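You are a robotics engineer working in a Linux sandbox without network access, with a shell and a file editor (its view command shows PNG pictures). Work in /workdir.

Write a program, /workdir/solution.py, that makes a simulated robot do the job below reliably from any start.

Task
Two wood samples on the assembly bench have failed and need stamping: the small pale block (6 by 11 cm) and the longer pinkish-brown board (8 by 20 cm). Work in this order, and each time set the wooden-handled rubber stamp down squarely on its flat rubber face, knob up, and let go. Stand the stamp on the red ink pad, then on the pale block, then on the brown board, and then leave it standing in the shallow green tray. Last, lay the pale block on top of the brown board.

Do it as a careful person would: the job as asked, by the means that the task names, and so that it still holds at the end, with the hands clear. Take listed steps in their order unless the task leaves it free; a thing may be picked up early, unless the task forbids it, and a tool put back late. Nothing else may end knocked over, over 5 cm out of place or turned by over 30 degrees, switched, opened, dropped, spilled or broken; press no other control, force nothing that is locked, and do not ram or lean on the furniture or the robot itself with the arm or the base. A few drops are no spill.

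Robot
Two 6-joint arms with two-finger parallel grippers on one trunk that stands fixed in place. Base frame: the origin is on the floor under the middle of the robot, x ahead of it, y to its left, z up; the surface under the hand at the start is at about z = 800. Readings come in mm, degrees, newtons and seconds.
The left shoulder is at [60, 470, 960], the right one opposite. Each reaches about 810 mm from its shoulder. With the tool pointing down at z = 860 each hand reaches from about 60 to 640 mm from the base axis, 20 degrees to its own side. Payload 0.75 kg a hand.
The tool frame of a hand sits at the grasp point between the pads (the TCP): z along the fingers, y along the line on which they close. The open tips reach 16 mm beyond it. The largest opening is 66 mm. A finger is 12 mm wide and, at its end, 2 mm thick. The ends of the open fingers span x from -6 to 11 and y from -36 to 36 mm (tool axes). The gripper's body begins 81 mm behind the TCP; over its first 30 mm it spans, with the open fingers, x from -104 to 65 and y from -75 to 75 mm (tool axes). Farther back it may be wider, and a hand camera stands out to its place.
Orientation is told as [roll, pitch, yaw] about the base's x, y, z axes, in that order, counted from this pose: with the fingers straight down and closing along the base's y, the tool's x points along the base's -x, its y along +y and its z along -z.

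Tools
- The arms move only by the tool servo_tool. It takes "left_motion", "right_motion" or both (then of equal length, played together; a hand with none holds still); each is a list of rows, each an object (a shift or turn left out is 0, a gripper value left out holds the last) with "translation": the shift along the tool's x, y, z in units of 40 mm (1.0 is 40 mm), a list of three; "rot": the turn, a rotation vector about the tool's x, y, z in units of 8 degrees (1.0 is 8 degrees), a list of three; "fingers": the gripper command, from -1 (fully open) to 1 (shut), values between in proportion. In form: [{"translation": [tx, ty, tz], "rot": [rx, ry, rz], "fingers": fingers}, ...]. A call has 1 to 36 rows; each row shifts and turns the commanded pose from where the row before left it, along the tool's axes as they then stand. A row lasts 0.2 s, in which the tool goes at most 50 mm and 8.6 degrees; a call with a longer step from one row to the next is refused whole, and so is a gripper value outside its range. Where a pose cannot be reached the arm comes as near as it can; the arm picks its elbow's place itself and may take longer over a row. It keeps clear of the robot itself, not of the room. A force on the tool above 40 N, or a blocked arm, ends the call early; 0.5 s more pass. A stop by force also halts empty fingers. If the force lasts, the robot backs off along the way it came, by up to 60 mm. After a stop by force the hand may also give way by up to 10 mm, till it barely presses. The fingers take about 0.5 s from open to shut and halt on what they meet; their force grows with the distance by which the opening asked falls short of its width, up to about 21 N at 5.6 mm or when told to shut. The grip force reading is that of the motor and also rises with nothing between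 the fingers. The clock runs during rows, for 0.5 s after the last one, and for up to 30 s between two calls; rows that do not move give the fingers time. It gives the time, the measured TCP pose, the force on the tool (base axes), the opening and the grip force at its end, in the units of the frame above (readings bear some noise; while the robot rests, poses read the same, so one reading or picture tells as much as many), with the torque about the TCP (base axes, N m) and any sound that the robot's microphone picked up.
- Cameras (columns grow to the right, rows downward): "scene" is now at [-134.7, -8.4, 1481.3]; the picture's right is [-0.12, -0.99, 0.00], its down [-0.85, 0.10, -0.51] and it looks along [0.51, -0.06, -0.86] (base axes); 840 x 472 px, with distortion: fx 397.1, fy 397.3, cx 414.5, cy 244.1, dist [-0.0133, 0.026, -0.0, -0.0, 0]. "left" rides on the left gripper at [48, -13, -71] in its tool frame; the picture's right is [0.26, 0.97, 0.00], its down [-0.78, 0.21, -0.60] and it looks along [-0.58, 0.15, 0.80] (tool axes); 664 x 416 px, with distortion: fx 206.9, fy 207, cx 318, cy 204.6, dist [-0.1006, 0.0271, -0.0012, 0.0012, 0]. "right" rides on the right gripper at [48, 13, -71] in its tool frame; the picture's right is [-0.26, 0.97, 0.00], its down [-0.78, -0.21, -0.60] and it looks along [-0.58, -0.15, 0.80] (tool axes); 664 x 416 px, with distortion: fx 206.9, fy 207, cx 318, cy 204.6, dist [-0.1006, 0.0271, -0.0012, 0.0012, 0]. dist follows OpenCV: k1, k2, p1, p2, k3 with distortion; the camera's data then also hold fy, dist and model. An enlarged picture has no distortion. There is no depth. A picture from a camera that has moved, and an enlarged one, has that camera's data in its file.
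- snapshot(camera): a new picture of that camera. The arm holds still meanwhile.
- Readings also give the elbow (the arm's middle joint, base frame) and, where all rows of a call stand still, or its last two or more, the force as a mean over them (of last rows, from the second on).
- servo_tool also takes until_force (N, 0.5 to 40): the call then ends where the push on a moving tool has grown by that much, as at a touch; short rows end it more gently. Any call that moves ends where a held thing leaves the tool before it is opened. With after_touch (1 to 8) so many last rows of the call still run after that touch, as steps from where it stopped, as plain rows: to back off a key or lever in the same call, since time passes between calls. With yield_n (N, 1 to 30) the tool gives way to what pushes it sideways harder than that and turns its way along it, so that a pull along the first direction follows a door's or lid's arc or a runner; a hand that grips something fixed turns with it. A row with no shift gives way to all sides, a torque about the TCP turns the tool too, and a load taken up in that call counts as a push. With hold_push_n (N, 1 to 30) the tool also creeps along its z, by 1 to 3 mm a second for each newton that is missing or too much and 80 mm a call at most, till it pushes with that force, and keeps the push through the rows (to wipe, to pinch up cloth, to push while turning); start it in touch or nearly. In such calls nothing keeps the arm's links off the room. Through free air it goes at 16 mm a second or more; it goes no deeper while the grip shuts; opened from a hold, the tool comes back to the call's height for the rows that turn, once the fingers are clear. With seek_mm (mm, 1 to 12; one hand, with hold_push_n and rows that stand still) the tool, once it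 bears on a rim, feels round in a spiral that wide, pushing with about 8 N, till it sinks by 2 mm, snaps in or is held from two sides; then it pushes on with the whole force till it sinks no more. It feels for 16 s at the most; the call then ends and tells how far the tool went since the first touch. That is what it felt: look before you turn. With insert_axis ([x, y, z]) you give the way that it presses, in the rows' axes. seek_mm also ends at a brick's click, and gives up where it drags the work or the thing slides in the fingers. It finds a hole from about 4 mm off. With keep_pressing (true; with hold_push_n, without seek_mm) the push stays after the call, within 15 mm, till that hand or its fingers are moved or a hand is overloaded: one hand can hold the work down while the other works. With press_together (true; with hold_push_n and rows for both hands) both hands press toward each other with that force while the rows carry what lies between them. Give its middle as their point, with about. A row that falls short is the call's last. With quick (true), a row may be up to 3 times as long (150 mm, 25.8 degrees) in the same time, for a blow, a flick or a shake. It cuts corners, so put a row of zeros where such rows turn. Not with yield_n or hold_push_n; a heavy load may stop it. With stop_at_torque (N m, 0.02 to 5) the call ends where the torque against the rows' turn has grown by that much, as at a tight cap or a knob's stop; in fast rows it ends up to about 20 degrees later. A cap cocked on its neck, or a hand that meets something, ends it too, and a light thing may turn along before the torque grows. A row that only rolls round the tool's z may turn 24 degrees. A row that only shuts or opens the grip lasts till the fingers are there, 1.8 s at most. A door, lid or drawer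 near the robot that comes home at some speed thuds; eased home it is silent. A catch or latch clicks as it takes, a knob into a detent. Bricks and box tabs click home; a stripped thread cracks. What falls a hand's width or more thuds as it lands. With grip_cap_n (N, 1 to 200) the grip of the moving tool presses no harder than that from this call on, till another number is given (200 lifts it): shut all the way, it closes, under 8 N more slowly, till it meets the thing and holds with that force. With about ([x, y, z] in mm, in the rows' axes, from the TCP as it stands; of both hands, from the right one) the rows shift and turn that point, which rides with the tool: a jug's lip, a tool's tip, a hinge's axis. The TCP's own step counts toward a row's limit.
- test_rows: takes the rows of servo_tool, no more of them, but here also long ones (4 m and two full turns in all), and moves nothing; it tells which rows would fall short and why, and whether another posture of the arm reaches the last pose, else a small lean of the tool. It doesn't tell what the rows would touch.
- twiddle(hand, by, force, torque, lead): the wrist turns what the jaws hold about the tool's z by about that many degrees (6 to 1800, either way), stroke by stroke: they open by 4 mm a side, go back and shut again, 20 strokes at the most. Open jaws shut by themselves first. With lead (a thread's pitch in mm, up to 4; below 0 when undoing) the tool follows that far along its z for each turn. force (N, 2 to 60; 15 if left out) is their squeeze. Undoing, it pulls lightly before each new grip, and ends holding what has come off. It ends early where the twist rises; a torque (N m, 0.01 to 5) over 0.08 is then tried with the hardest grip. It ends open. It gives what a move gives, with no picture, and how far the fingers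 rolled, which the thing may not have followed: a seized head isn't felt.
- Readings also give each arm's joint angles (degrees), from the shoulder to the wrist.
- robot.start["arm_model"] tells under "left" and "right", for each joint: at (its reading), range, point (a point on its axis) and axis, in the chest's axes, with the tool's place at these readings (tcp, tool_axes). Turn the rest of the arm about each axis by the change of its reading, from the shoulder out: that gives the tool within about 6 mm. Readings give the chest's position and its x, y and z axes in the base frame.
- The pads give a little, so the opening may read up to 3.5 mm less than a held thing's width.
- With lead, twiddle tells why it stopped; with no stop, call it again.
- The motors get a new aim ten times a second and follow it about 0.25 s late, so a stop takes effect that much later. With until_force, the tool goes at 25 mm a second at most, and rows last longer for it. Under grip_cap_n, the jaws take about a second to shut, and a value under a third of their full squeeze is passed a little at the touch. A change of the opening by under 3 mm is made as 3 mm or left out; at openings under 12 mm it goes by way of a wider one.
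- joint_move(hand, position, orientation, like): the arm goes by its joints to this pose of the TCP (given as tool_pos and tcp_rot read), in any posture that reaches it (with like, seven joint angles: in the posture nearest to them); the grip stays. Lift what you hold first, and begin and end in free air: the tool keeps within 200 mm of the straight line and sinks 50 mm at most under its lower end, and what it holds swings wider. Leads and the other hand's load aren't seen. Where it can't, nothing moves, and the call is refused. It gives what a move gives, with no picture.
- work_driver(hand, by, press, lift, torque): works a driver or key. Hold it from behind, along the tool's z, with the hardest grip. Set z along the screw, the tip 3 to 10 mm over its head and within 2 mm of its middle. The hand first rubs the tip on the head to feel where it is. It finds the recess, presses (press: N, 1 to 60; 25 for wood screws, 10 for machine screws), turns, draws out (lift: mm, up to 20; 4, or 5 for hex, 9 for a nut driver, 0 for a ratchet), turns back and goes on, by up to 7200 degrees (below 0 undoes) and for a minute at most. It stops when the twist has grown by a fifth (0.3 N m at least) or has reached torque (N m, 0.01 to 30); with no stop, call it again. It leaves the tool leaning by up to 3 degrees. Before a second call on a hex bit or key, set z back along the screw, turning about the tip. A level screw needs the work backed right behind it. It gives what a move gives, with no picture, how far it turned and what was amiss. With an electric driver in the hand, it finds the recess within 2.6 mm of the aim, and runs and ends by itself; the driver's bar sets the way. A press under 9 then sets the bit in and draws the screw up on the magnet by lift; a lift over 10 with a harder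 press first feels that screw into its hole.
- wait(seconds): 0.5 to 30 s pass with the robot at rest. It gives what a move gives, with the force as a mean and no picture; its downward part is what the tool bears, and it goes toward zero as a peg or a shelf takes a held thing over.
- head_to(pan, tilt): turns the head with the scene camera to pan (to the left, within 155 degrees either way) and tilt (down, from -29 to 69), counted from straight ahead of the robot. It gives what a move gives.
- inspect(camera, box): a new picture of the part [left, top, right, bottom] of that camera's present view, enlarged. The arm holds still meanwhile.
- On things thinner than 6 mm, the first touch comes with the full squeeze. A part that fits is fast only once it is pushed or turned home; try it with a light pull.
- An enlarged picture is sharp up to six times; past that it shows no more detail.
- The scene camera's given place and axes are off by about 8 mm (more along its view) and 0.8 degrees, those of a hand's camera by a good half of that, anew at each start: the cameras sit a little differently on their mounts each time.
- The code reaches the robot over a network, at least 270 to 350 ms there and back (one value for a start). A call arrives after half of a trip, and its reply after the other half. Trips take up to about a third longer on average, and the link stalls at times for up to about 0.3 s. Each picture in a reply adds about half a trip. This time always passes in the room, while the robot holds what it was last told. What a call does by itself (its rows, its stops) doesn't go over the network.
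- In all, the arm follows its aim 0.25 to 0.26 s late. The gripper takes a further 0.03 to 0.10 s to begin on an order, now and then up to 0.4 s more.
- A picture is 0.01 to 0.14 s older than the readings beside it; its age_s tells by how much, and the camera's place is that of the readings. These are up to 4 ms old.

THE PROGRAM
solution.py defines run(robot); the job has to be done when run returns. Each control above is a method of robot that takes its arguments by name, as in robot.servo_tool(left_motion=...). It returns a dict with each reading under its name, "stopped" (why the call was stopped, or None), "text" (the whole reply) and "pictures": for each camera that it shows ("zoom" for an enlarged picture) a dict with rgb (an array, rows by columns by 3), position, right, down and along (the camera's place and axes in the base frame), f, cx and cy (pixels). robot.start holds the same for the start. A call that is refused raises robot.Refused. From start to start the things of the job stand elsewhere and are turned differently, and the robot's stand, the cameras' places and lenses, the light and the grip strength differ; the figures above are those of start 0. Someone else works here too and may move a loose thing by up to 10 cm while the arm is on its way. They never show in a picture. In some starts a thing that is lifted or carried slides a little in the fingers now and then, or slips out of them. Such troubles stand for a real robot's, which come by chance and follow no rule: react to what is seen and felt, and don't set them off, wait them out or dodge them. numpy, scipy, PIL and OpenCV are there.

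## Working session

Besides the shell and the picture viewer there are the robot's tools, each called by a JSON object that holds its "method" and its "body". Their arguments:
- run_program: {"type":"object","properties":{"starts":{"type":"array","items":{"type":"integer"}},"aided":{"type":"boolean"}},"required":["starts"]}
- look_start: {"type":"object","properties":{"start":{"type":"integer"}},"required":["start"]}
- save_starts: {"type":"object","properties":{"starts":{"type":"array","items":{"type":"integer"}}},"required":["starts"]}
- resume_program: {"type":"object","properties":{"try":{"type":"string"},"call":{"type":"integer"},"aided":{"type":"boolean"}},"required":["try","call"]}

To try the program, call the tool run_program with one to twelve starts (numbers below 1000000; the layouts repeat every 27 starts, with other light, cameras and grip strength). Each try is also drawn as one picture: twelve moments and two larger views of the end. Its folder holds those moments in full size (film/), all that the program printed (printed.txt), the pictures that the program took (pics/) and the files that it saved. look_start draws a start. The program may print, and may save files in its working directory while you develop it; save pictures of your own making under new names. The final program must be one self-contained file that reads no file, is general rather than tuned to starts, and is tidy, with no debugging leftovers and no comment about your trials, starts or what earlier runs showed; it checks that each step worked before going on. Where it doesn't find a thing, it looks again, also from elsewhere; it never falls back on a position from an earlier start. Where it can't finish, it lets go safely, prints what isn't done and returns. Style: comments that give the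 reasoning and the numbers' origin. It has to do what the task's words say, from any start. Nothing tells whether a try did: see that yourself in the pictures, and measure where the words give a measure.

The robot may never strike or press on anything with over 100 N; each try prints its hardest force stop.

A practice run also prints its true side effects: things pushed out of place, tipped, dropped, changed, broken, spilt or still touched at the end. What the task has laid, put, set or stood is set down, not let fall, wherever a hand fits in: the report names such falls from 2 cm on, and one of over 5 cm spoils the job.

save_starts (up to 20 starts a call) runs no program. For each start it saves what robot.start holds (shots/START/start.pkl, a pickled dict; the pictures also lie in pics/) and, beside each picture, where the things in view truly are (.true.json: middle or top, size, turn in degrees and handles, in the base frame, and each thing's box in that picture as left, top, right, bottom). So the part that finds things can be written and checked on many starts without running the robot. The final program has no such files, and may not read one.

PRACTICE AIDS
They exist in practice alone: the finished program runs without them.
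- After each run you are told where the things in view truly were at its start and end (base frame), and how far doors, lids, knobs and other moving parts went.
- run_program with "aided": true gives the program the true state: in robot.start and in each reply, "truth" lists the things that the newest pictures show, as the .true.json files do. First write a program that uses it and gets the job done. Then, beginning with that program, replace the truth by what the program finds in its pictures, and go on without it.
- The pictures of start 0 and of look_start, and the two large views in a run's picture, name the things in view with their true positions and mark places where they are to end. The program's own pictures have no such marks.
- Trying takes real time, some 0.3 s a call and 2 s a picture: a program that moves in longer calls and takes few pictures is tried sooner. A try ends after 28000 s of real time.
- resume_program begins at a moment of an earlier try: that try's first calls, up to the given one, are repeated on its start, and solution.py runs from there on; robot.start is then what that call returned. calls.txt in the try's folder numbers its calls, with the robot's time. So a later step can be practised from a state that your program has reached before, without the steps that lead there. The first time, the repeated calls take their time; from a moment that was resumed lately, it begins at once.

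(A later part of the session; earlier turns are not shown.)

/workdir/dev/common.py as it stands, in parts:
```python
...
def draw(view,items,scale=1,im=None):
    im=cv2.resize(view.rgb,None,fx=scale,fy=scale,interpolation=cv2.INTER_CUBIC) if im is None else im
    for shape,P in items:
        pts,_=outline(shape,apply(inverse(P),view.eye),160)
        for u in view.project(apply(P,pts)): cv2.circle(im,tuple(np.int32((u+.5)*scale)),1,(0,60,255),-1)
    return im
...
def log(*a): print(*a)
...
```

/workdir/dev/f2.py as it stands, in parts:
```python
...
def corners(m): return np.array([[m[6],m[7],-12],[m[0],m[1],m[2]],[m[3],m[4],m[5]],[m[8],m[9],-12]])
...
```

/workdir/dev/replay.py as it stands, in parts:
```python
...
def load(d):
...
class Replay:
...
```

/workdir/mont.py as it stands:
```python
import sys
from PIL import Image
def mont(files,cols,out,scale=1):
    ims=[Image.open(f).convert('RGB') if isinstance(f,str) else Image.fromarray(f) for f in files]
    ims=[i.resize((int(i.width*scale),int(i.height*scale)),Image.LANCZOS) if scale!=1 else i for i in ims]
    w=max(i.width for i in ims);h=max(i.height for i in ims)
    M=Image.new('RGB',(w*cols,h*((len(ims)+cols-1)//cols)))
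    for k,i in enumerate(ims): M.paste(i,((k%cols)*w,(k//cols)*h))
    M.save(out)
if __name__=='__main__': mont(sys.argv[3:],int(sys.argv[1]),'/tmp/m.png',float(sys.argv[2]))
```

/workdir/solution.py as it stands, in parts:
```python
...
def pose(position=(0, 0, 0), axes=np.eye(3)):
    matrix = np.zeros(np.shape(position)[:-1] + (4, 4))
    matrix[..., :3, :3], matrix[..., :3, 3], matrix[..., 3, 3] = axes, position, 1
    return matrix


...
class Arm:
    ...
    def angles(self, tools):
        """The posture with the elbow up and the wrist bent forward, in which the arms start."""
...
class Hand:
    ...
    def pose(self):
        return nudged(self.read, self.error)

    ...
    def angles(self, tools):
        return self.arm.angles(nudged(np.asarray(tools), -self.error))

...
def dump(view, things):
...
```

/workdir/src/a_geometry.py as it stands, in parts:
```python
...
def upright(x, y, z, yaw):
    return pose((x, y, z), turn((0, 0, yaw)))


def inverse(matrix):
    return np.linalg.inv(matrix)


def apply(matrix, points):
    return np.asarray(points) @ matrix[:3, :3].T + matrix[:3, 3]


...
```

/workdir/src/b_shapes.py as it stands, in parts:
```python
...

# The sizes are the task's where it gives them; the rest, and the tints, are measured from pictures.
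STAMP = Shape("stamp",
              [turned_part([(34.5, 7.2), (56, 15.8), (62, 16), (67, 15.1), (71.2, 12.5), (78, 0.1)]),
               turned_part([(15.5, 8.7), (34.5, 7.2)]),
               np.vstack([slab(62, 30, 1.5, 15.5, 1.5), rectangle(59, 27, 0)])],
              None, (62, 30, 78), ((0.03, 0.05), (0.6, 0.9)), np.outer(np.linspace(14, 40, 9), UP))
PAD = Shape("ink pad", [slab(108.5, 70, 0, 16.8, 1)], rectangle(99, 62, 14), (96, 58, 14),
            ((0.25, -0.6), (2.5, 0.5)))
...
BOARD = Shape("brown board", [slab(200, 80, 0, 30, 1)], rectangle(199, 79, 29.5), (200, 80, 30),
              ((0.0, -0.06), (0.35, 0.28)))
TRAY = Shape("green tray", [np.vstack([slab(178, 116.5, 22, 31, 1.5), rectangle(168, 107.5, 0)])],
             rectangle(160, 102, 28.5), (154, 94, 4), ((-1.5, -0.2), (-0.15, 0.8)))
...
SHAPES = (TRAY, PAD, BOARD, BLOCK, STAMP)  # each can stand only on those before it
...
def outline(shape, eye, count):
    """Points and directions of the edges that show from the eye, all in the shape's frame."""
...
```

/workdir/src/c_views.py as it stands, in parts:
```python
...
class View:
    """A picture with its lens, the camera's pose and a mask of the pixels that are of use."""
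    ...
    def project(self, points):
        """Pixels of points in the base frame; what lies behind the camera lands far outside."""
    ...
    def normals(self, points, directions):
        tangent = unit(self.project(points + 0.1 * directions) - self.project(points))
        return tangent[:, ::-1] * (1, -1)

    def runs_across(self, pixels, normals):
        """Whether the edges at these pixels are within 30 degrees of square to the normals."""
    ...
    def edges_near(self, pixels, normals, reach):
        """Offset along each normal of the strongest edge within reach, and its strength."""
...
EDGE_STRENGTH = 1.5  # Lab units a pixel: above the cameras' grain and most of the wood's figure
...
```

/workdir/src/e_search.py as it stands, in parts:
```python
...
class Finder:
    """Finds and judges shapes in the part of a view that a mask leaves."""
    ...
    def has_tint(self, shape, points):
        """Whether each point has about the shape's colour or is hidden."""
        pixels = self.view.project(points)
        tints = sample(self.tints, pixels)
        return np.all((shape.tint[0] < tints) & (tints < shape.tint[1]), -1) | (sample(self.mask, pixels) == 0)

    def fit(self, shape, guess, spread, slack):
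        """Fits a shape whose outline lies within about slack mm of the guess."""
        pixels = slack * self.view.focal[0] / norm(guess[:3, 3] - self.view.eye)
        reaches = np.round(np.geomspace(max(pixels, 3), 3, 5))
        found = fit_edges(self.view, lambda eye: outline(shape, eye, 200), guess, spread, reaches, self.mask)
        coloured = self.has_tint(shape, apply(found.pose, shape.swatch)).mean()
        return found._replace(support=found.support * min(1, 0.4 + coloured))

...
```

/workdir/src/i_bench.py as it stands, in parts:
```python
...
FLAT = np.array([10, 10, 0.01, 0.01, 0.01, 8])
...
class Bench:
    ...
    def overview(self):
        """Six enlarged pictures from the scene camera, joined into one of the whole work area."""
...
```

```bash
cd /workdir && for s in 100 101 102 103 104 105 106 107; do echo == $s; grep -E "held stamp" runs/011_start$s/log.txt | python3 -c "
import sys,re
import numpy as np
R=np.array([[float(x) for x in re.findall(r'-?\d+\.?\d*',l)] for l in sys.stdin])
print(len(R),'max abs',np.abs(R[:,:6]).max(0),'min support',R[:,6].min(),'width',R[:,8].min(),R[:,8].max())
"; done; grep -h -B12 -A3 "left the tool" runs/011_start10[67]/log.txt | cut -c1-150
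```

```text
== 100
41 max abs [2.6 1.3 1.2 1.  2.  3. ] min support 0.8 width 27.3 29.6
== 101
12 max abs [1.7 1.2 1.8 0.7 1.5 0.9] min support 0.88 width 27.6 29.7
== 102
13 max abs [2.6 1.5 0.9 1.3 1.5 1.1] min support 0.77 width 27.5 29.0
== 103
11 max abs [2.1 1.9 1.2 1.  1.5 2.1] min support 0.81 width 27.4 29.3
== 104
13 max abs [2.3 1.5 1.1 1.3 2.4 2.2] min support 0.75 width 27.4 29.3
== 105
11 max abs [1.3 1.6 1.3 1.9 2.  1.4] min support 0.76 width 27.8 28.5
== 106
8 max abs [1.4 1.  1.2 1.9 1.2 0.7] min support 0.87 width 27.6 28.2
== 107
8 max abs [4.8 1.6 1.5 3.3 2.8 0.9] min support 0.84 width 27.5 28.2
   move left 4 miss [-1.5 -0.6  1.4 -0.2  0.1 -0.1] head [ 1.  1.  1. -1. -1.  1.] sag [-0.2 -0.5 -0.1  0.4  0.3 -0.4]
  look left True error [9.2 3.6 1.  0.9 3.  0.8] q [ 44.   18.3 111.1  11.2  47.9 -92.9]
  sight pale block [ 0.5  0.1 -0.3 -0.2  0.4 -0.1] 0.93 0.93 tint [ 3.8 10.8]
  dump 57
  grasp miss [-2.1  0.  -1.7]
   move left 3 miss [ 0.2  0.2  0.6  0.3 -0.2  0.1] head [-1.  1.  1.  1. -1. -1.] sag [-0.1 -0.6 -0.2 -0.   0.5  0.1]
   lower 8.9 behind 0.0
   move left 2 miss [-1.  -0.3 -1.4  0.2  0.1  0. ] head [ 1.  1.  1. -1. -1.  1.] sag [ 0.1 -0.4 -0.2 -0.2  0.4  0.4]
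   lower 5.9 behind 1.4
   move left 1 miss [ 1.  -1.3  2.2 -0.5 -0.2  0.1] head [ 1.  1.  1. -1. -1.  1.] sag [ 0.  -0.6 -0.3  0.3  0.3  0. ]
   lower 0.7 behind 0.0
  width 59.2
TROUBLE the left arm stopped: stopped in row 5 (left hand): the held thing left the tool; the commanded pose is now the measured one
undone [('pale block', 'brown board')]
   move left 5 miss [ 0.7 -1.2  2.9 -0.3 -0.2  0.1] head [-1. -1. -1. -1.  1.  1.] sag [ 0.  -0.2 -0.3  0.1  0.1  0.1]
   move left 2 miss [ 0.1  0.5 -0.8 -0.   0.  -0.2] head [-1. -1. -1. -1.  1.  1.] sag [-0.  -0.2 -0.1  0.1 -0.  -0.2]
--
   move left 4 miss [-0.3  0.3  0.2  0.1  0.2 -0. ] head [-1.  1. -1. -1. -1. -1.] sag [-0.2 -1.3 -0.2  1.4 -0.4 -0.9]
  look left True error [ 16.4 -13.    0.2  -1.4   1.1   0.7] q [ 51.3  18.9 112.1 -29.   43.6  83.2]
  sight pale block [ 0.   0.1  0.   0.  -0.1  0.1] 0.90 0.93 tint [1.9 7.6]
  dump 32
  grasp miss [ 0.3  0.9 -0.9]
   move left 3 miss [-0.2 -1.1  0.8  0.1 -0.1 -0.2] head [ 0.1  1.   1.  -1.  -1.   1. ] sag [ 0.  -1.4 -0.4  1.3 -0.2 -1. ]
   lower 9.3 behind 0.0
   move left 2 miss [-0.1 -1.3  0.  -0.3  0.  -0.1] head [ 1.  1.  1. -1. -1.  1.] sag [ 0.1 -1.4 -0.4  1.5 -0.4 -1.1]
   lower 4.6 behind 0.0
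   move left 1 miss [ 0.4 -0.7  1.6 -0.3  0.   0. ] head [ 1.  1.  1. -1. -1.  1.] sag [-0.  -1.6 -0.5  1.9 -0.4 -1.3]
   lower 0.0 behind 0.0
  width 59.2
TROUBLE the left arm stopped: stopped in row 5 (left hand): the held thing left the tool; the commanded pose is now the measured one
   move left 6 miss [-0.3 -0.7  1.8 -0.1  0.1 -0.2] head [ 1. -1. -1.  1.  1. -1.] sag [ 0.  -0.2 -0.2  0.2  0.2 -0.4]
   move left 2 miss [ 0.7  0.4 -0.2  0.   0.   0.1] head [ 1. -1. -1.  1.  1. -1.] sag [-0.1 -0.1 -0.2  0.2  0.2 -0.4]
   move left 12 miss [ 0.5 -0.4 -0.7  1.   0.6  0.4] head [-1.  -1.  -0.5  1.   1.  -1. ] sag [ 1.1  0.6 -0.4 -0.6  0.7  1. ]
```

```bash
cd /workdir && cp solution.py dev/old_solution.py && mkdir -p /tmp/ds && df -h /tmp | tail -1 && cat > dev/mkds.py <<'E'
import sys,os,pickle,runpy,numpy as np,cv2
sys.path.insert(0,'/workdir/dev'); from replay import load,Replay
run=sys.argv[1]; L=load(run); out=f'/tmp/ds/{run}'; os.makedirs(out,exist_ok=True); os.chdir(out)
G={'__name__':'x'}; exec(compile(open('/workdir/dev/old_solution.py').read(),'old','exec'),G)
looks=[]; surveys=[]
B=G['Bench']; J=G['Job']; ft=B.find_things
names=lambda t:{str(k):v.copy() for k,v in t.items()}
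def find_things(s,view,spread,radius):
    before=names(s.things); ft(s,view,spread,radius); n=len(surveys)
    cv2.imwrite(f'm{n}.png',view.rgb[...,::-1])
    surveys.append(dict(pose=view.pose.copy(),focal=view.focal,centre=view.centre,before=before,after=names(s.things),nlook=len(looks)))
B.find_things=find_things
H=G['Hand']; hv=H.view; last={}
def view(s,picture=None):
    v=hv(s,picture); last.update(pose=v.pose.copy()); return v
H.view=view
lk=J.look
def look(s,hand,picture=None):
    err=hand.error.copy(); things=names(s.bench.things)
    v=lk(s,hand,picture); n=len(looks); cv2.imwrite(f'l{n}.png',v.rgb[...,::-1])
    looks.append(dict(side=hand.side,guess=last['pose'],pose=v.pose.copy(),focal=v.focal,centre=v.centre,dist=v.distortion,clear=np.packbits(v.clear),prior=err,error=hand.error.copy(),
        mount=hand.mount.copy(),things=names(s.bench.things),held=str(hand.held),survey=len(surveys)-1,q=hand.arm.angles(hand.read)[0],width=hand.width))
    return v
J.look=look
try: G['run'](Replay(L))
finally: pickle.dump((looks,surveys),open('ds.pkl','wb')); print(run,len(looks),len(surveys))
E
(for s in 100 101 102 103; do OMP_NUM_THREADS=1 python3 dev/mkds.py 011_start$s 2>&1 | tail -2; done > /tmp/ds/a.txt &) ; time (for s in 104 105 106 107; do OMP_NUM_THREADS=1 python3 dev/mkds.py 011_start$s 2>&1 | tail -2; done); cat /tmp/ds/a.txt
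```

```text
/dev/vda        252G  2.7G   79G   4% /
         ~~~~^^^^^^^^^^^^^^^^^^^^^^^^^^^^^^^^^^^
FileNotFoundError: [Errno 2] No such file or directory: '/workdir/runs/011_start104/log.pkl'
         ~~~~^^^^^^^^^^^^^^^^^^^^^^^^^^^^^^^^^^^
FileNotFoundError: [Errno 2] No such file or directory: '/workdir/runs/011_start105/log.pkl'
         ~~~~^^^^^^^^^^^^^^^^^^^^^^^^^^^^^^^^^^^
FileNotFoundError: [Errno 2] No such file or directory: '/workdir/runs/011_start106/log.pkl'
         ~~~~^^^^^^^^^^^^^^^^^^^^^^^^^^^^^^^^^^^
FileNotFoundError: [Errno 2] No such file or directory: '/workdir/runs/011_start107/log.pkl'
         ~~~~^^^^^^^^^^^^^^^^^^^^^^^^^^^^^^^^^^^
FileNotFoundError: [Errno 2] No such file or directory: '/workdir/runs/011_start100/log.pkl'
         ~~~~^^^^^^^^^^^^^^^^^^^^^^^^^^^^^^^^^^^
FileNotFoundError: [Errno 2] No such file or directory: '/workdir/runs/011_start101/log.pkl'
         ~~~~^^^^^^^^^^^^^^^^^^^^^^^^^^^^^^^^^^^
FileNotFoundError: [Errno 2] No such file or directory: '/workdir/runs/011_start102/log.pkl'
         ~~~~^^^^^^^^^^^^^^^^^^^^^^^^^^^^^^^^^^^
FileNotFoundError: [Errno 2] No such file or directory: '/workdir/runs/011_start103/log.pkl'
real	0m0.458s
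user	0m0.345s
sys	0m0.068s
```

```bash
cd /workdir && for s in 100 104 106; do ls runs/011_start$s | grep -v "^d[0-9]"| tr '\n' ' '; echo; ls runs/011_start$s | grep -c "^d[0-9]"; ls runs/011_start$s/pics | wc -l; du -sh runs/011_start$s; done; ls runs/010_start6 | grep -v "^d[0-9]"; ls -la runs/010_start6/log.pkl; ls runs/011_start104/pics | head -30; cat runs/011_start104/pics/001*.json; head -12 runs/011_start104/calls.txt | cut -c1-250; tail -5 runs/011_start104/printed.txt
```

```text
calls.txt film film.png log.txt pics printed.txt solution.py 
94
410
104M	runs/011_start100
calls.txt film film.png log.txt pics printed.txt solution.py 
43
322
76M	runs/011_start104
calls.txt film film.png log.txt pics printed.txt solution.py 
57
212
58M	runs/011_start106
calls.txt
film
film.png
log.txt
pics
printed.txt
solution.py
000_left.json
000_left.png
000_right.json
000_right.png
000_scene.json
000_scene.png
006_left.json
006_left.png
007_right.json
007_right.png
008_zoom.json
008_zoom.png
009_zoom.json
009_zoom.png
010_zoom.json
010_zoom.png
011_zoom.json
011_zoom.png
012_zoom.json
012_zoom.png
014_zoom.json
014_zoom.png
019_left.json
019_left.png
025_left.json
025_left.png
028_left.json
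028_left.png
034_left.json
034_left.png
1 1.6 s head_to
2 3.4 s servo_tool
3 6.7 s servo_tool
4 8.5 s servo_tool
5 8.8 s snapshot
6 9.4 s snapshot
7 9.9 s inspect
8 10.4 s inspect
9 10.9 s inspect
10 11.4 s inspect
11 11.9 s inspect
12 12.4 s inspect
pale block to brown board: no hand can bring the pale block to the brown board
pale block to brown board: no hand can bring the pale block to the brown board
pale block to brown board: no hand can bring the pale block to the brown board
Not done: stamp on green tray
Not done: pale block on brown boardls: cannot access 'runs/010_start6/log.pkl': No such file or directory
cat: 'runs/011_start104/pics/001*.json': No such file or directory
```

```bash
cd /workdir && cat runs/011_start104/pics/019_left.json; echo; cat runs/011_start104/pics/008_zoom.json; echo; for s in 100 101 102 103 104 105 106 107; do d=runs/011_start$s; echo $s snaps $(grep -c snapshot $d/calls.txt) $(ls $d/pics | grep -E "(left|right).png" | grep -vc ^000) insp $(grep -c inspect $d/calls.txt) $(ls $d/pics | grep -c zoom.png) looks $(grep -c " look " $d/log.txt) mounts $(grep -c "^mount" $d/log.txt); done; head -30 runs/011_start104/calls.txt | tail -18; find runs -name "*.pkl" | head
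```

```text
{"position": [374.3, 351.3, 909.6], "right": [0.8648, 0.4679, -0.1826], "down": [0.2015, 0.0099, 0.9795], "along": [0.46, -0.8837, -0.0858], "f": 206.9, "cx": 318.0, "cy": 204.6, "fy": 207.0, "dist": [-0.1006, 0.0271, -0.0012, 0.0012, 0], "model": "radial", "age_s": 0.118}
{"position": [-124.5, 4.4, 1492.7], "right": [0.0535, -0.9986, 0.0], "down": [-0.776, -0.0416, -0.6294], "along": [0.6285, 0.0337, -0.7771], "f": 1507.8, "cx": 1233.3, "cy": 464.3, "age_s": 0.128}
100 snaps 112 112 insp 90 90 looks 112 mounts 2
101 snaps 98 98 insp 54 54 looks 98 mounts 2
102 snaps 78 78 insp 36 36 looks 78 mounts 2
103 snaps 170 170 insp 96 96 looks 170 mounts 2
104 snaps 104 104 insp 54 54 looks 104 mounts 2
105 snaps 69 69 insp 54 54 looks 69 mounts 2
106 snaps 55 55 insp 48 48 looks 55 mounts 2
107 snaps 51 51 insp 48 48 looks 51 mounts 2
13 42.4 s servo_tool
14 44.5 s servo_tool
15 45.9 s servo_tool
16 46.2 s snapshot
17 48.8 s servo_tool
18 49.9 s servo_tool
19 51.0 s servo_tool
20 52.0 s servo_tool
21 52.3 s snapshot
22 53.9 s servo_tool
23 54.2 s snapshot
24 56.8 s servo_tool
25 58.6 s servo_tool
26 61.9 s servo_tool
27 64.1 s servo_tool
28 64.4 s snapshot
29 67.1 s servo_tool
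30 67.4 s snapshot
runs/005_start1/log.pkl
runs/005_start19/log.pkl
runs/005_start8/log.pkl
runs/005_start22/log.pkl
runs/004_start0/log.pkl
runs/005_start12/log.pkl
```

```bash
cd /workdir && cat > dev/mkds.py <<'E'
"""mosaics of a run, from its pictures and log.txt"""
import sys,re
exec(open('/workdir/dev/common.py').read())
from PIL import Image
def pic(f):
    d=json.load(open(f[:-4]+'.json')); d['rgb']=np.array(Image.open(f).convert('RGB')); return d
class Tiles:
    def __init__(s,run):
        s.files=sorted(glob.glob(f'/workdir/runs/{run}/pics/*zoom.png'),key=lambda f:int(os.path.basename(f).split('_')[0])); s.start={'pictures':{'scene':pic(f'/workdir/runs/{run}/pics/000_scene.png')}}
    def inspect(s,**k): return {'pictures':{'zoom':pic(s.files.pop(0))}}
nums=lambda l:[float(x) for x in re.findall(r'-?\d+\.?\d*',l)]
for run in sys.argv[1:]:
    T=Tiles(run); b=Bench(T); lines=open(f'/workdir/runs/{run}/log.txt').read().splitlines()
    b.correction=np.array(nums([l for l in lines if l.startswith('level')][0])[1:7])
    sv=[l for l in lines if l.startswith('survey')][5:]; n=0; out=[]
    while T.files:
        v=b.overview(); cv2.imwrite(f'/tmp/ds/{run[-3:]}_{n:02d}.png',v.rgb[...,::-1])
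        th={l[7:l.index(' (')]:nums(l) for l in sv[5*n:5*n+5]}
        out.append(dict(pose=v.pose,things=th)); n+=1
    pickle.dump(out,open(f'/tmp/ds/{run[-3:]}.pkl','wb'))
    print(run)
    for k,o in enumerate(out): print('  ',k,' '.join('%s(%.0f %.0f %.0f y%.0f m%.2f)'%(a.split()[-1][:4],*t[:4],t[5]) for a,t in o['things'].items()))
E
rm -rf /tmp/ds/011*; python3 dev/mkds.py 011_start10{0,1,2,3,4,5,6,7} | awk '!seen[substr($0,6,200)]++' | cut -c1-170
```

```text
011_start100
   0 tray(545 -222 800 y178 m0.81) pad(574 -33 800 y-1 m0.83) boar(396 -85 800 y-179 m0.95) bloc(442 96 800 y152 m0.97) stam(454 -5 800 y168 m0.81)
   1 tray(545 -222 800 y178 m0.80) pad(591 -33 800 y-1 m0.66) boar(396 -85 800 y-179 m0.95) bloc(442 96 800 y152 m0.98) stam(579 -36 814 y-2 m0.92)
   2 tray(546 -212 800 y178 m0.56) pad(574 -33 800 y179 m0.84) boar(396 -85 800 y1 m0.94) bloc(442 96 800 y152 m0.98) stam(550 -224 800 y177 m0.86)
   3 tray(515 -250 800 y88 m0.45) pad(574 -33 800 y-1 m0.84) boar(396 -85 800 y-179 m0.96) bloc(442 97 800 y152 m0.96) stam(550 -224 800 y177 m0.88)
   4 tray(546 -212 800 y178 m0.53) pad(574 -33 800 y-1 m0.83) boar(396 -85 800 y-179 m0.96) bloc(442 96 800 y152 m0.98) stam(554 -224 800 y-3 m0.85)
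   5 tray(515 -250 800 y88 m0.45) pad(574 -33 800 y-1 m0.85) boar(600 -414 800 y91 m0.62) bloc(588 -345 830 y91 m0.61) stam(552 -224 800 y-3 m0.86)
   6 tray(515 -250 800 y88 m0.44) pad(574 -33 800 y-1 m0.86) boar(600 -413 800 y91 m0.61) bloc(588 -345 830 y91 m0.61) stam(552 -224 800 y177 m0.89)
   7 tray(546 -222 800 y-2 m0.76) pad(574 -33 800 y-1 m0.85) boar(600 -413 800 y91 m0.61) bloc(588 -345 830 y91 m0.60) stam(539 -206 804 y-7 m0.80)
   8 tray(546 -206 800 y178 m0.54) pad(574 -33 800 y-1 m0.86) boar(600 -414 800 y91 m0.62) bloc(588 -345 830 y91 m0.60) stam(552 -224 800 y177 m0.84)
   9 tray(515 -250 800 y88 m0.45) pad(574 -33 800 y-1 m0.85) boar(600 -414 800 y91 m0.62) bloc(588 -345 830 y91 m0.60) stam(552 -224 800 y-3 m0.88)
   10 tray(514 -250 800 y88 m0.45) pad(574 -33 800 y-1 m0.85) boar(600 -414 800 y91 m0.62) bloc(588 -345 830 y91 m0.60) stam(552 -224 800 y-3 m0.88)
   11 tray(515 -250 800 y88 m0.47) pad(574 -33 800 y-1 m0.85) boar(600 -414 800 y91 m0.63) bloc(588 -345 830 y91 m0.61) stam(552 -224 800 y-3 m0.86)
   12 tray(515 -250 800 y88 m0.46) pad(574 -33 800 y-1 m0.86) boar(600 -413 800 y91 m0.61) bloc(588 -345 830 y91 m0.61) stam(552 -224 800 y-3 m0.87)
   13 tray(515 -250 800 y88 m0.46) pad(574 -33 800 y-1 m0.85) boar(600 -413 800 y91 m0.61) bloc(588 -345 830 y91 m0.61) stam(552 -224 800 y-3 m0.90)
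   14 tray(515 -250 800 y88 m0.46) pad(574 -33 800 y-1 m0.85) boar(600 -413 800 y91 m0.61) bloc(588 -345 830 y91 m0.59) stam(552 -224 800 y177 m0.89)
011_start101
   0 tray(530 -317 800 y174 m0.77) pad(587 -143 800 y112 m0.74) boar(419 -196 800 y3 m0.94) bloc(352 99 800 y67 m0.96) stam(485 -106 800 y23 m0.82)
   1 tray(560 -320 800 y173 m0.43) pad(587 -143 800 y111 m0.77) boar(419 -196 800 y3 m0.88) bloc(420 -196 830 y-178 m0.82) stam(523 -312 800 y173 m0.90)
   2 tray(560 -320 800 y173 m0.42) pad(587 -143 800 y112 m0.78) boar(419 -196 800 y3 m0.90) bloc(420 -196 830 y-178 m0.84) stam(523 -312 800 y173 m0.91)
   3 tray(560 -320 800 y173 m0.43) pad(587 -143 800 y111 m0.77) boar(419 -196 800 y-177 m0.89) bloc(420 -196 830 y2 m0.83) stam(523 -312 800 y-7 m0.87)
   4 tray(560 -320 800 y173 m0.41) pad(587 -143 800 y111 m0.77) boar(419 -196 800 y3 m0.89) bloc(420 -196 830 y-178 m0.83) stam(523 -312 800 y173 m0.91)
   5 tray(532 -299 800 y174 m0.48) pad(587 -143 800 y111 m0.77) boar(419 -196 800 y3 m0.90) bloc(420 -196 830 y2 m0.82) stam(533 -314 800 y175 m0.94)
   6 tray(498 -342 800 y84 m0.38) pad(587 -143 800 y112 m0.77) boar(419 -196 800 y3 m0.87) bloc(420 -196 830 y2 m0.83) stam(533 -314 800 y175 m0.93)
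   7 tray(532 -299 800 y173 m0.48) pad(587 -143 800 y112 m0.77) boar(419 -196 800 y3 m0.90) bloc(420 -196 830 y-178 m0.83) stam(533 -314 800 y175 m0.94)
   8 tray(524 -316 800 y174 m0.66) pad(587 -143 800 y112 m0.77) boar(419 -196 800 y3 m0.88) bloc(420 -196 830 y-178 m0.84) stam(540 -326 804 y-6 m0.90)
011_start102
   0 tray(402 -61 800 y126 m0.76) pad(642 247 800 y-176 m0.82) boar(353 106 800 y0 m0.94) bloc(349 336 800 y142 m0.87) stam(485 286 800 y91 m0.68)
   1 tray(387 -72 800 y129 m0.38) pad(642 247 800 y4 m0.83) boar(295 106 800 y0 m0.56) bloc(576 -465 800 y90 m0.66) stam(404 -60 800 y126 m0.89)
   2 tray(384 -75 800 y126 m0.48) pad(642 247 800 y-176 m0.82) boar(295 106 800 y0 m0.59) bloc(576 -465 800 y90 m0.63) stam(404 -60 800 y126 m0.92)
   3 tray(384 -75 800 y126 m0.45) pad(642 247 800 y4 m0.81) boar(295 106 800 y0 m0.57) bloc(518 -465 800 y90 m0.59) stam(402 -63 800 y126 m0.90)
   4 tray(384 -75 800 y125 m0.47) pad(642 247 800 y4 m0.82) boar(636 -523 800 y89 m0.50) bloc(518 -465 800 y90 m0.59) stam(402 -63 800 y126 m0.89)
   5 tray(398 -65 800 y125 m0.64) pad(642 247 800 y-176 m0.82) boar(295 106 800 y0 m0.56) bloc(518 -465 800 y90 m0.58) stam(391 -71 804 y126 m0.89)
011_start103
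   0 tray(426 -54 800 y97 m0.67) pad(632 229 800 y62 m0.78) boar(299 167 800 y101 m0.97) bloc(423 381 800 y33 m0.89) stam(408 262 800 y29 m0.85)
   1 tray(452 -20 800 y8 m0.40) pad(632 229 800 y62 m0.79) boar(526 -413 800 y91 m0.58) bloc(319 177 800 y102 m0.50) stam(431 -52 800 y100 m0.92)
   2 tray(452 -20 800 y8 m0.40) pad(632 229 800 y62 m0.79) boar(526 -412 800 y91 m0.58) bloc(319 177 800 y102 m0.53) stam(431 -52 800 y100 m0.81)
   3 tray(452 -20 800 y8 m0.40) pad(632 229 800 y62 m0.79) boar(526 -420 800 y91 m0.56) bloc(319 177 800 y102 m0.50) stam(431 -52 800 y100 m0.83)
   4 tray(452 -20 800 y7 m0.41) pad(632 229 800 y62 m0.79) boar(526 -413 800 y91 m0.58) bloc(319 177 800 y102 m0.50) stam(431 -52 800 y100 m0.81)
   5 tray(452 -20 800 y8 m0.41) pad(632 229 800 y62 m0.78) boar(526 -413 800 y91 m0.57) bloc(319 177 800 y102 m0.50) stam(431 -52 800 y100 m0.89)
   6 tray(452 -20 800 y8 m0.40) pad(632 229 800 y62 m0.79) boar(526 -413 800 y91 m0.58) bloc(319 177 800 y102 m0.49) stam(431 -52 800 y100 m0.80)
   7 tray(452 -20 800 y8 m0.40) pad(632 229 800 y62 m0.79) boar(526 -413 800 y91 m0.57) bloc(319 177 800 y102 m0.50) stam(431 -52 800 y100 m0.87)
   8 tray(452 -20 800 y7 m0.40) pad(632 229 800 y62 m0.79) boar(526 -413 800 y91 m0.57) bloc(320 172 800 y102 m0.51) stam(431 -52 800 y100 m0.89)
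   9 tray(403 -56 800 y97 m0.42) pad(632 229 800 y62 m0.79) boar(526 -420 800 y91 m0.59) bloc(320 172 800 y102 m0.50) stam(430 -54 800 y98 m0.79)
   10 tray(449 -43 800 y98 m0.32) pad(632 229 800 y62 m0.79) boar(526 -412 800 y91 m0.58) bloc(319 177 800 y102 m0.50) stam(430 -54 800 y98 m0.79)
   11 tray(419 2 800 y97 m0.33) pad(632 229 800 y62 m0.79) boar(526 -412 800 y91 m0.60) bloc(319 177 800 y102 m0.50) stam(430 -54 800 y98 m0.80)
   12 tray(449 -43 800 y98 m0.33) pad(632 229 800 y62 m0.78) boar(639 -412 800 y91 m0.58) bloc(319 177 800 y102 m0.51) stam(430 -54 800 y98 m0.79)
   13 tray(452 -20 800 y8 m0.42) pad(632 229 800 y62 m0.79) boar(639 -411 800 y91 m0.58) bloc(319 177 800 y102 m0.50) stam(430 -54 800 y98 m0.80)
   14 tray(400 -55 800 y95 m0.32) pad(632 229 800 y62 m0.79) boar(526 -412 800 y91 m0.60) bloc(319 177 800 y102 m0.50) stam(430 -54 800 y98 m0.79)
   15 tray(418 6 800 y97 m0.33) pad(632 229 800 y62 m0.79) boar(639 -411 800 y91 m0.58) bloc(319 177 800 y102 m0.51) stam(430 -54 800 y98 m0.79)
011_start104
   0 tray(420 -107 800 y35 m0.79) pad(636 59 800 y7 m0.95) boar(278 130 800 y105 m0.96) bloc(301 388 800 y166 m0.87) stam(421 226 800 y-176 m0.87)
   1 tray(414 -98 800 y35 m0.54) pad(636 59 800 y7 m0.93) boar(511 -430 800 y90 m0.60) bloc(482 -461 830 y90 m0.59) stam(423 -108 800 y34 m0.97)
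   2 tray(421 -107 800 y35 m0.78) pad(636 59 800 y7 m0.93) boar(511 -420 800 y90 m0.58) bloc(563 -376 800 y90 m0.65) stam(386 -132 804 y34 m0.78)
   3 tray(421 -107 800 y35 m0.76) pad(636 59 800 y7 m0.94) boar(540 -430 800 y90 m0.56) bloc(563 -374 800 y90 m0.67) stam(386 -132 804 y34 m0.78)
   4 tray(421 -107 800 y35 m0.77) pad(636 59 800 y7 m0.94) boar(511 -430 800 y90 m0.60) bloc(563 -374 800 y90 m0.67) stam(386 -132 804 y34 m0.77)
   5 tray(421 -107 800 y35 m0.77) pad(636 59 800 y7 m0.94) boar(540 -430 800 y90 m0.51) bloc(296 138 800 y105 m0.53) stam(386 -132 804 y34 m0.73)
   6 tray(421 -107 800 y35 m0.78) pad(636 59 800 y7 m0.94) boar(625 -430 800 y90 m0.59) bloc(563 -374 800 y90 m0.67) stam(386 -132 804 y34 m0.80)
   7 tray(421 -107 800 y35 m0.77) pad(636 59 800 y7 m0.94) boar(540 -430 800 y90 m0.56) bloc(563 -374 800 y90 m0.68) stam(386 -132 804 y34 m0.78)
   8 tray(421 -107 800 y35 m0.77) pad(636 59 800 y7 m0.94) boar(625 -430 800 y90 m0.60) bloc(563 -374 800 y90 m0.67) stam(386 -132 804 y34 m0.77)
011_start105
   0 tray(505 -204 800 y5 m0.84) pad(588 -8 800 y170 m0.88) boar(343 -174 800 y89 m0.84) bloc(380 63 800 y166 m0.97) stam(464 -19 800 y157 m0.89)
   1 tray(473 -207 800 y5 m0.51) pad(588 -8 800 y170 m0.90) boar(605 -410 800 y91 m0.64) bloc(594 -342 830 y91 m0.61) stam(510 -203 800 y-176 m0.85)
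   2 tray(525 -203 800 y5 m0.63) pad(588 -8 800 y170 m0.91) boar(605 -410 800 y91 m0.63) bloc(594 -342 830 y91 m0.60) stam(482 -206 804 y-177 m0.78)
   3 tray(525 -203 800 y5 m0.64) pad(588 -8 800 y-10 m0.91) boar(605 -410 800 y91 m0.63) bloc(594 -342 830 y91 m0.60) stam(482 -206 804 y-177 m0.76)
   4 tray(521 -203 800 y5 m0.63) pad(588 -8 800 y170 m0.92) boar(605 -410 800 y91 m0.64) bloc(594 -342 830 y91 m0.61) stam(482 -206 804 y-177 m0.76)
   5 tray(492 -194 800 y178 m0.46) pad(588 -8 800 y170 m0.90) boar(605 -410 800 y91 m0.63) bloc(594 -342 830 y91 m0.62) stam(486 -208 800 y-177 m0.78)
   6 tray(521 -203 800 y5 m0.63) pad(588 -8 800 y-10 m0.92) boar(605 -410 800 y91 m0.63) bloc(594 -342 830 y91 m0.61) stam(482 -206 804 y-177 m0.77)
   7 tray(521 -203 800 y5 m0.63) pad(588 -8 800 y-10 m0.90) boar(605 -410 800 y91 m0.64) bloc(594 -342 830 y91 m0.61) stam(482 -206 804 y-177 m0.78)
   8 tray(525 -203 800 y5 m0.64) pad(588 -8 800 y-10 m0.92) boar(605 -410 800 y91 m0.63) bloc(594 -342 830 y91 m0.62) stam(482 -206 804 y3 m0.78)
011_start106
   0 tray(413 -145 800 y22 m0.89) pad(621 82 800 y110 m0.86) boar(359 -1 800 y-179 m0.91) bloc(433 278 800 y56 m0.93) stam(382 92 800 y36 m0.80)
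   1 tray(413 -145 800 y22 m0.78) pad(621 82 800 y110 m0.89) boar(359 -1 800 y-179 m0.91) bloc(428 275 800 y57 m0.92) stam(416 -147 804 y20 m0.88)
   2 tray(413 -145 800 y22 m0.78) pad(621 82 800 y110 m0.89) boar(359 -1 800 y-179 m0.90) bloc(422 271 800 y56 m0.94) stam(416 -147 804 y20 m0.88)
   3 tray(413 -145 800 y22 m0.79) pad(621 82 800 y110 m0.86) boar(359 -1 800 y1 m0.91) bloc(417 268 800 y56 m0.94) stam(416 -147 804 y20 m0.89)
   4 tray(413 -145 800 y22 m0.79) pad(621 82 800 y110 m0.86) boar(359 -1 800 y1 m0.91) bloc(342 202 800 y55 m0.96) stam(416 -147 804 y20 m0.89)
   5 tray(413 -145 800 y22 m0.79) pad(621 82 800 y110 m0.87) boar(359 -1 800 y-179 m0.90) bloc(338 194 800 y54 m0.96) stam(416 -147 804 y20 m0.87)
   6 tray(413 -145 800 y22 m0.79) pad(621 82 800 y110 m0.87) boar(359 -1 800 y-179 m0.91) bloc(336 186 800 y53 m0.97) stam(416 -147 804 y20 m0.88)
   7 tray(413 -145 800 y22 m0.78) pad(621 82 800 y110 m0.86) boar(359 -1 800 y1 m0.91) bloc(332 179 800 y51 m0.98) stam(416 -147 804 y20 m0.87)
011_start107
   0 tray(529 -185 800 y-4 m0.78) pad(612 114 800 y2 m0.89) boar(413 -29 800 y180 m0.93) bloc(358 86 800 y-2 m0.96) stam(481 133 800 y11 m0.74)
   1 tray(529 -178 800 y176 m0.74) pad(612 114 800 y2 m0.91) boar(413 -29 800 y180 m0.93) bloc(384 180 800 y12 m0.82) stam(529 -186 804 y174 m0.81)
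   2 tray(529 -178 800 y176 m0.73) pad(612 114 800 y2 m0.91) boar(413 -29 800 y180 m0.93) bloc(384 179 800 y13 m0.84) stam(529 -186 804 y174 m0.81)
   3 tray(529 -178 800 y176 m0.73) pad(612 114 800 y2 m0.91) boar(413 -29 800 y180 m0.93) bloc(384 177 800 y18 m0.92) stam(529 -186 804 y174 m0.80)
   4 tray(529 -178 800 y176 m0.71) pad(612 114 800 y2 m0.91) boar(413 -29 800 y180 m0.93) bloc(386 176 800 y18 m0.92) stam(529 -186 804 y174 m0.81)
   5 tray(529 -178 800 y176 m0.72) pad(612 114 800 y2 m0.90) boar(413 -29 800 y180 m0.93) bloc(386 174 800 y18 m0.92) stam(529 -186 804 y174 m0.81)
   6 tray(529 -178 800 y176 m0.71) pad(612 114 800 y2 m0.91) boar(413 -29 800 y180 m0.93) bloc(386 173 800 y18 m0.91) stam(529 -186 804 y174 m0.82)
   7 tray(529 -178 800 y176 m0.71) pad(612 114 800 y2 m0.91) boar(413 -29 800 y180 m0.93) bloc(386 172 800 y18 m0.92) stam(529 -186 804 y174 m0.81)
```

```bash
cd /workdir && cat > dev/crop.py <<'E'
exec(open('/workdir/dev/common.py').read())
def mview(s,n):
    D=pickle.load(open(f'/tmp/ds/{s}.pkl','rb'))[n]; P=D['pose']
    v=View(dict(rgb=cv2.imread(f'/tmp/ds/{s}_{n:02d}.png')[...,::-1],position=P[:3,3],right=P[:3,0],down=P[:3,1],along=P[:3,2],f=1500.,cx=1230,cy=460))
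    return v,{sh:upright(*D['things'][sh.name][:4]) for sh in SHAPES}
def crop(v,P,items=(),w=220,h=160,scale=1.5):
    c=np.int32(v.project(P[:3,3]+(0,0,15))); im=draw(v,items,scale); im=np.pad(im,((400,400),(400,400),(0,0)))
    return im[int((c[1]-h)*scale)+400:int((c[1]-h)*scale)+400+int(2*h*scale),int((c[0]-w)*scale)+400:int((c[0]-w)*scale)+400+int(2*w*scale)]
def sheet(ims,cols,f='/tmp/m.png'):
    ims=list(ims)+[np.zeros_like(ims[0])]*(-len(ims)%cols)
    cv2.imwrite(f,np.vstack([np.hstack(ims[i:i+cols]) for i in range(0,len(ims),cols)])[...,::-1])
E
cat > /tmp/t.py <<'E'
exec(open('/workdir/dev/crop.py').read())
ims=[]
for s,n in ((100,5),(103,1),(101,1)):
    v0,T=mview(s,0); v,_=mview(s,n)
    ims+=[crop(v0,T[TRAY],[(TRAY,T[TRAY])],scale=1.4),crop(v,T[TRAY],scale=1.4),crop(v,T[BOARD],scale=1.4)]
sheet(ims,3)
E
python3 /tmp/t.py
```

```text
(no output)
```

View /tmp/m.png

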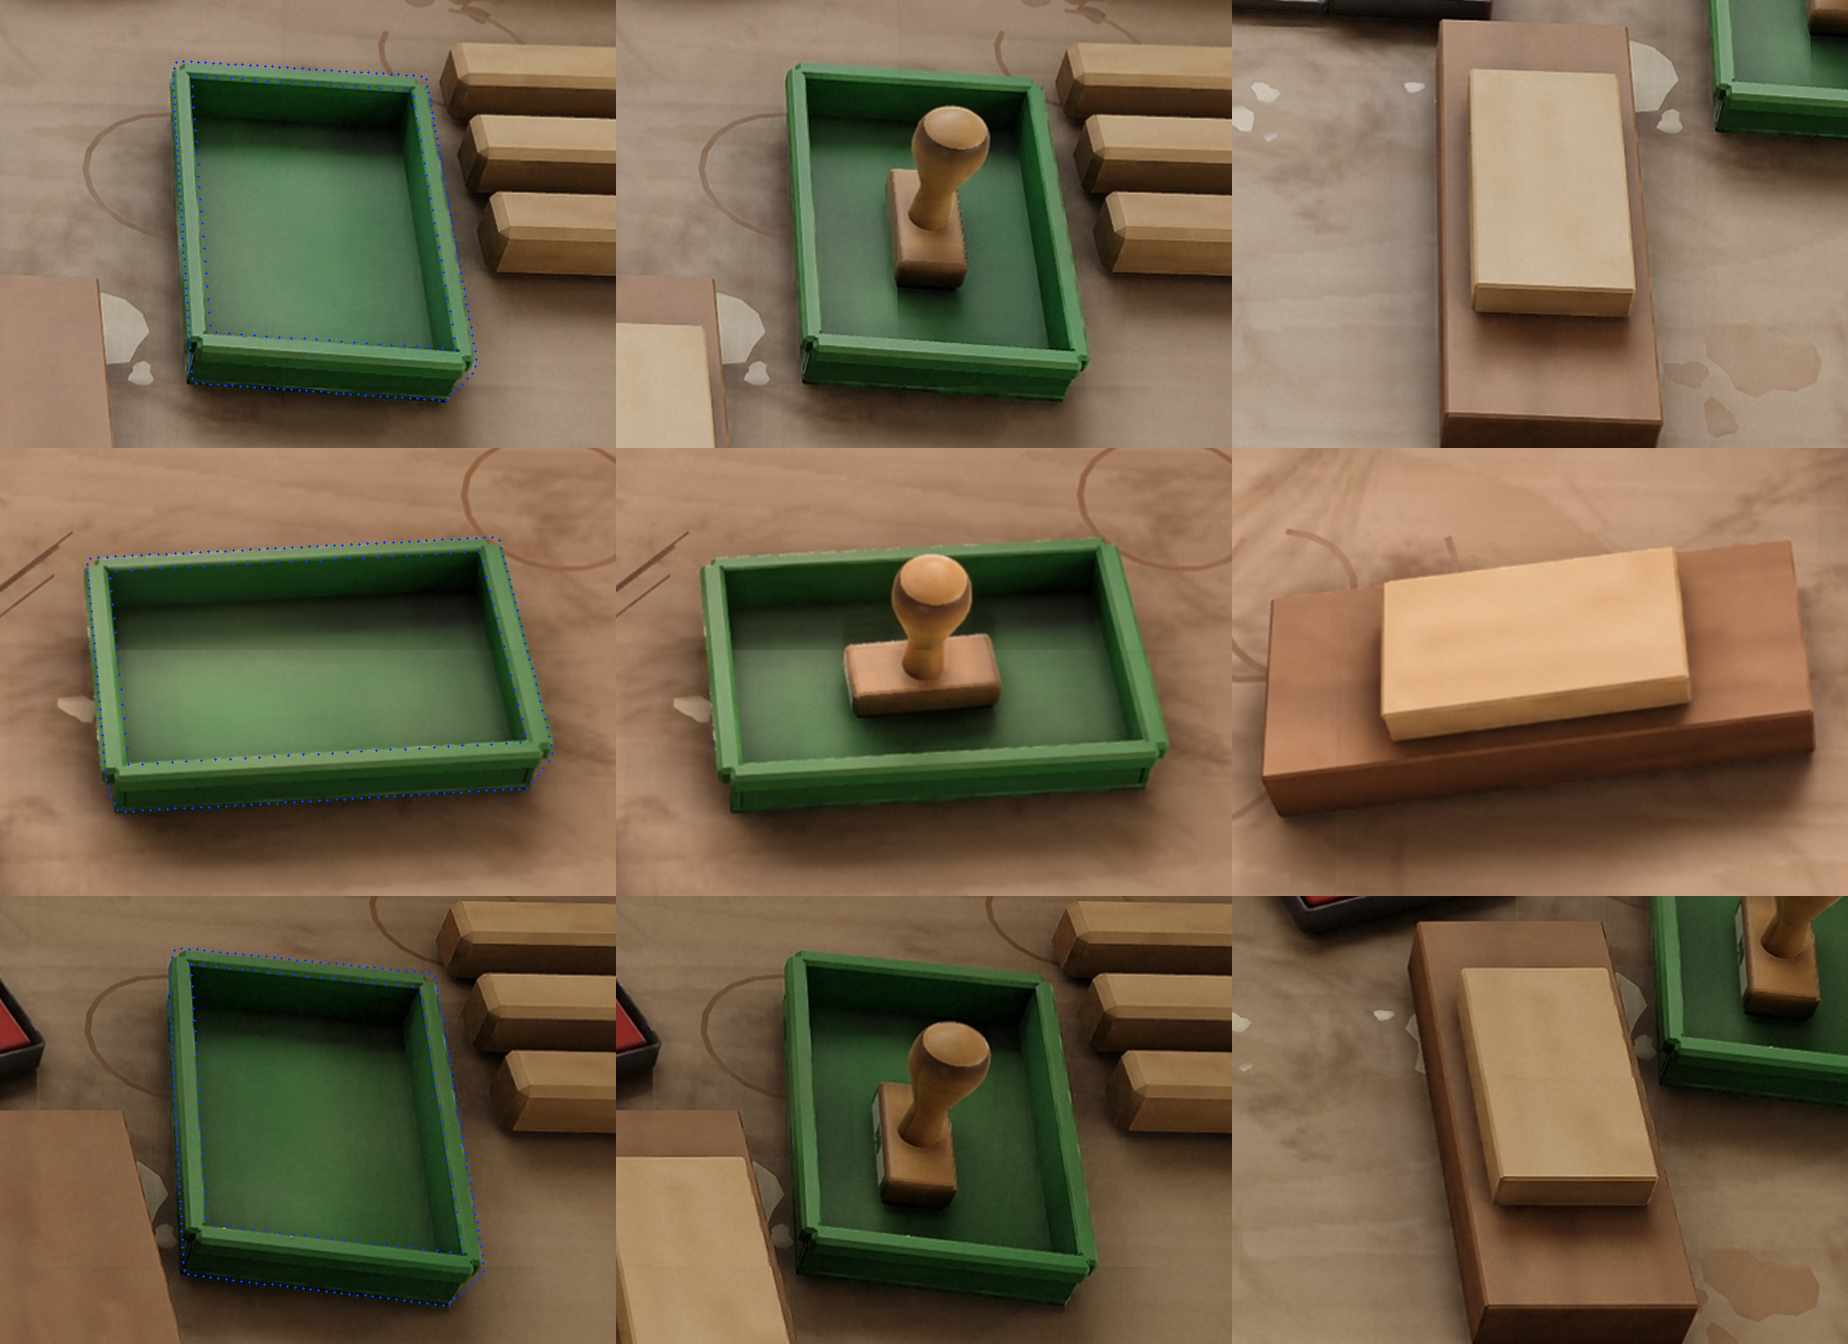

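```bash
cd /workdir && cat >> dev/crop.py <<'E'
def diag(v,shape,P,w=150,h=110,scale=2,mask=None):
    pts,dirs=outline(shape,apply(inverse(P),v.eye),200); pts=apply(P,pts); px=v.project(pts); n=v.normals(pts,dirs@P[:3,:3].T)
    off,st=v.edges_near(px,n,3); ra=v.runs_across(px+off[:,None]*n,n)
    c=np.int32(v.project(P[:3,3]+(0,0,shape.corners[:,2].max()/2))); im=np.pad(v.rgb,((300,300),(300,300),(0,0)))[c[1]-h+300:c[1]+h+300,c[0]-w+300:c[0]+w+300]
    im=cv2.resize(im,None,fx=scale,fy=scale,interpolation=cv2.INTER_CUBIC)
    for u,o,s,r,k in zip(px,off,st,ra,n):
        col=(255,255,0) if s<=EDGE_STRENGTH else (255,0,0) if abs(o)>=1.5 else (255,0,255) if not r else (0,80,255)
        a=np.int32((u-c+(w,h)+.5)*scale); cv2.circle(im,tuple(a),1 if col[0]==0 else 2,col,-1)
    return im
E
cat > /tmp/t.py <<'E'
exec(open('/workdir/dev/crop.py').read())
ims=[]
for sh,ss in ((TRAY,(101,102,103)),(PAD,(101,103,102)),(STAMP,(102,107,106))):
  for s in ss:
    v,T=mview(s,0); f=Finder(v,v.clear).fit(sh,T[sh],FLAT,2)
    k={TRAY:1,PAD:2,STAMP:2}[sh]
    ims.append(diag(v,sh,f.pose,w=200//k,h=150//k,scale=1.5*k)); print(s,sh,f.support,Finder(v,v.clear).has_tint(sh,apply(f.pose,sh.swatch)).mean())
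sheet(ims,3)
E
python3 /tmp/t.py
```

```text
101 green tray 0.7733333333333333 1.0
102 green tray 0.7433333333333333 1.0
103 green tray 0.66 1.0
101 ink pad 0.7433333333333333 1.0
103 ink pad 0.78 1.0
102 ink pad 0.81 1.0
102 stamp 0.6791044776119403 1.0
107 stamp 0.7304347826086957 1.0
106 stamp 0.8 1.0
```

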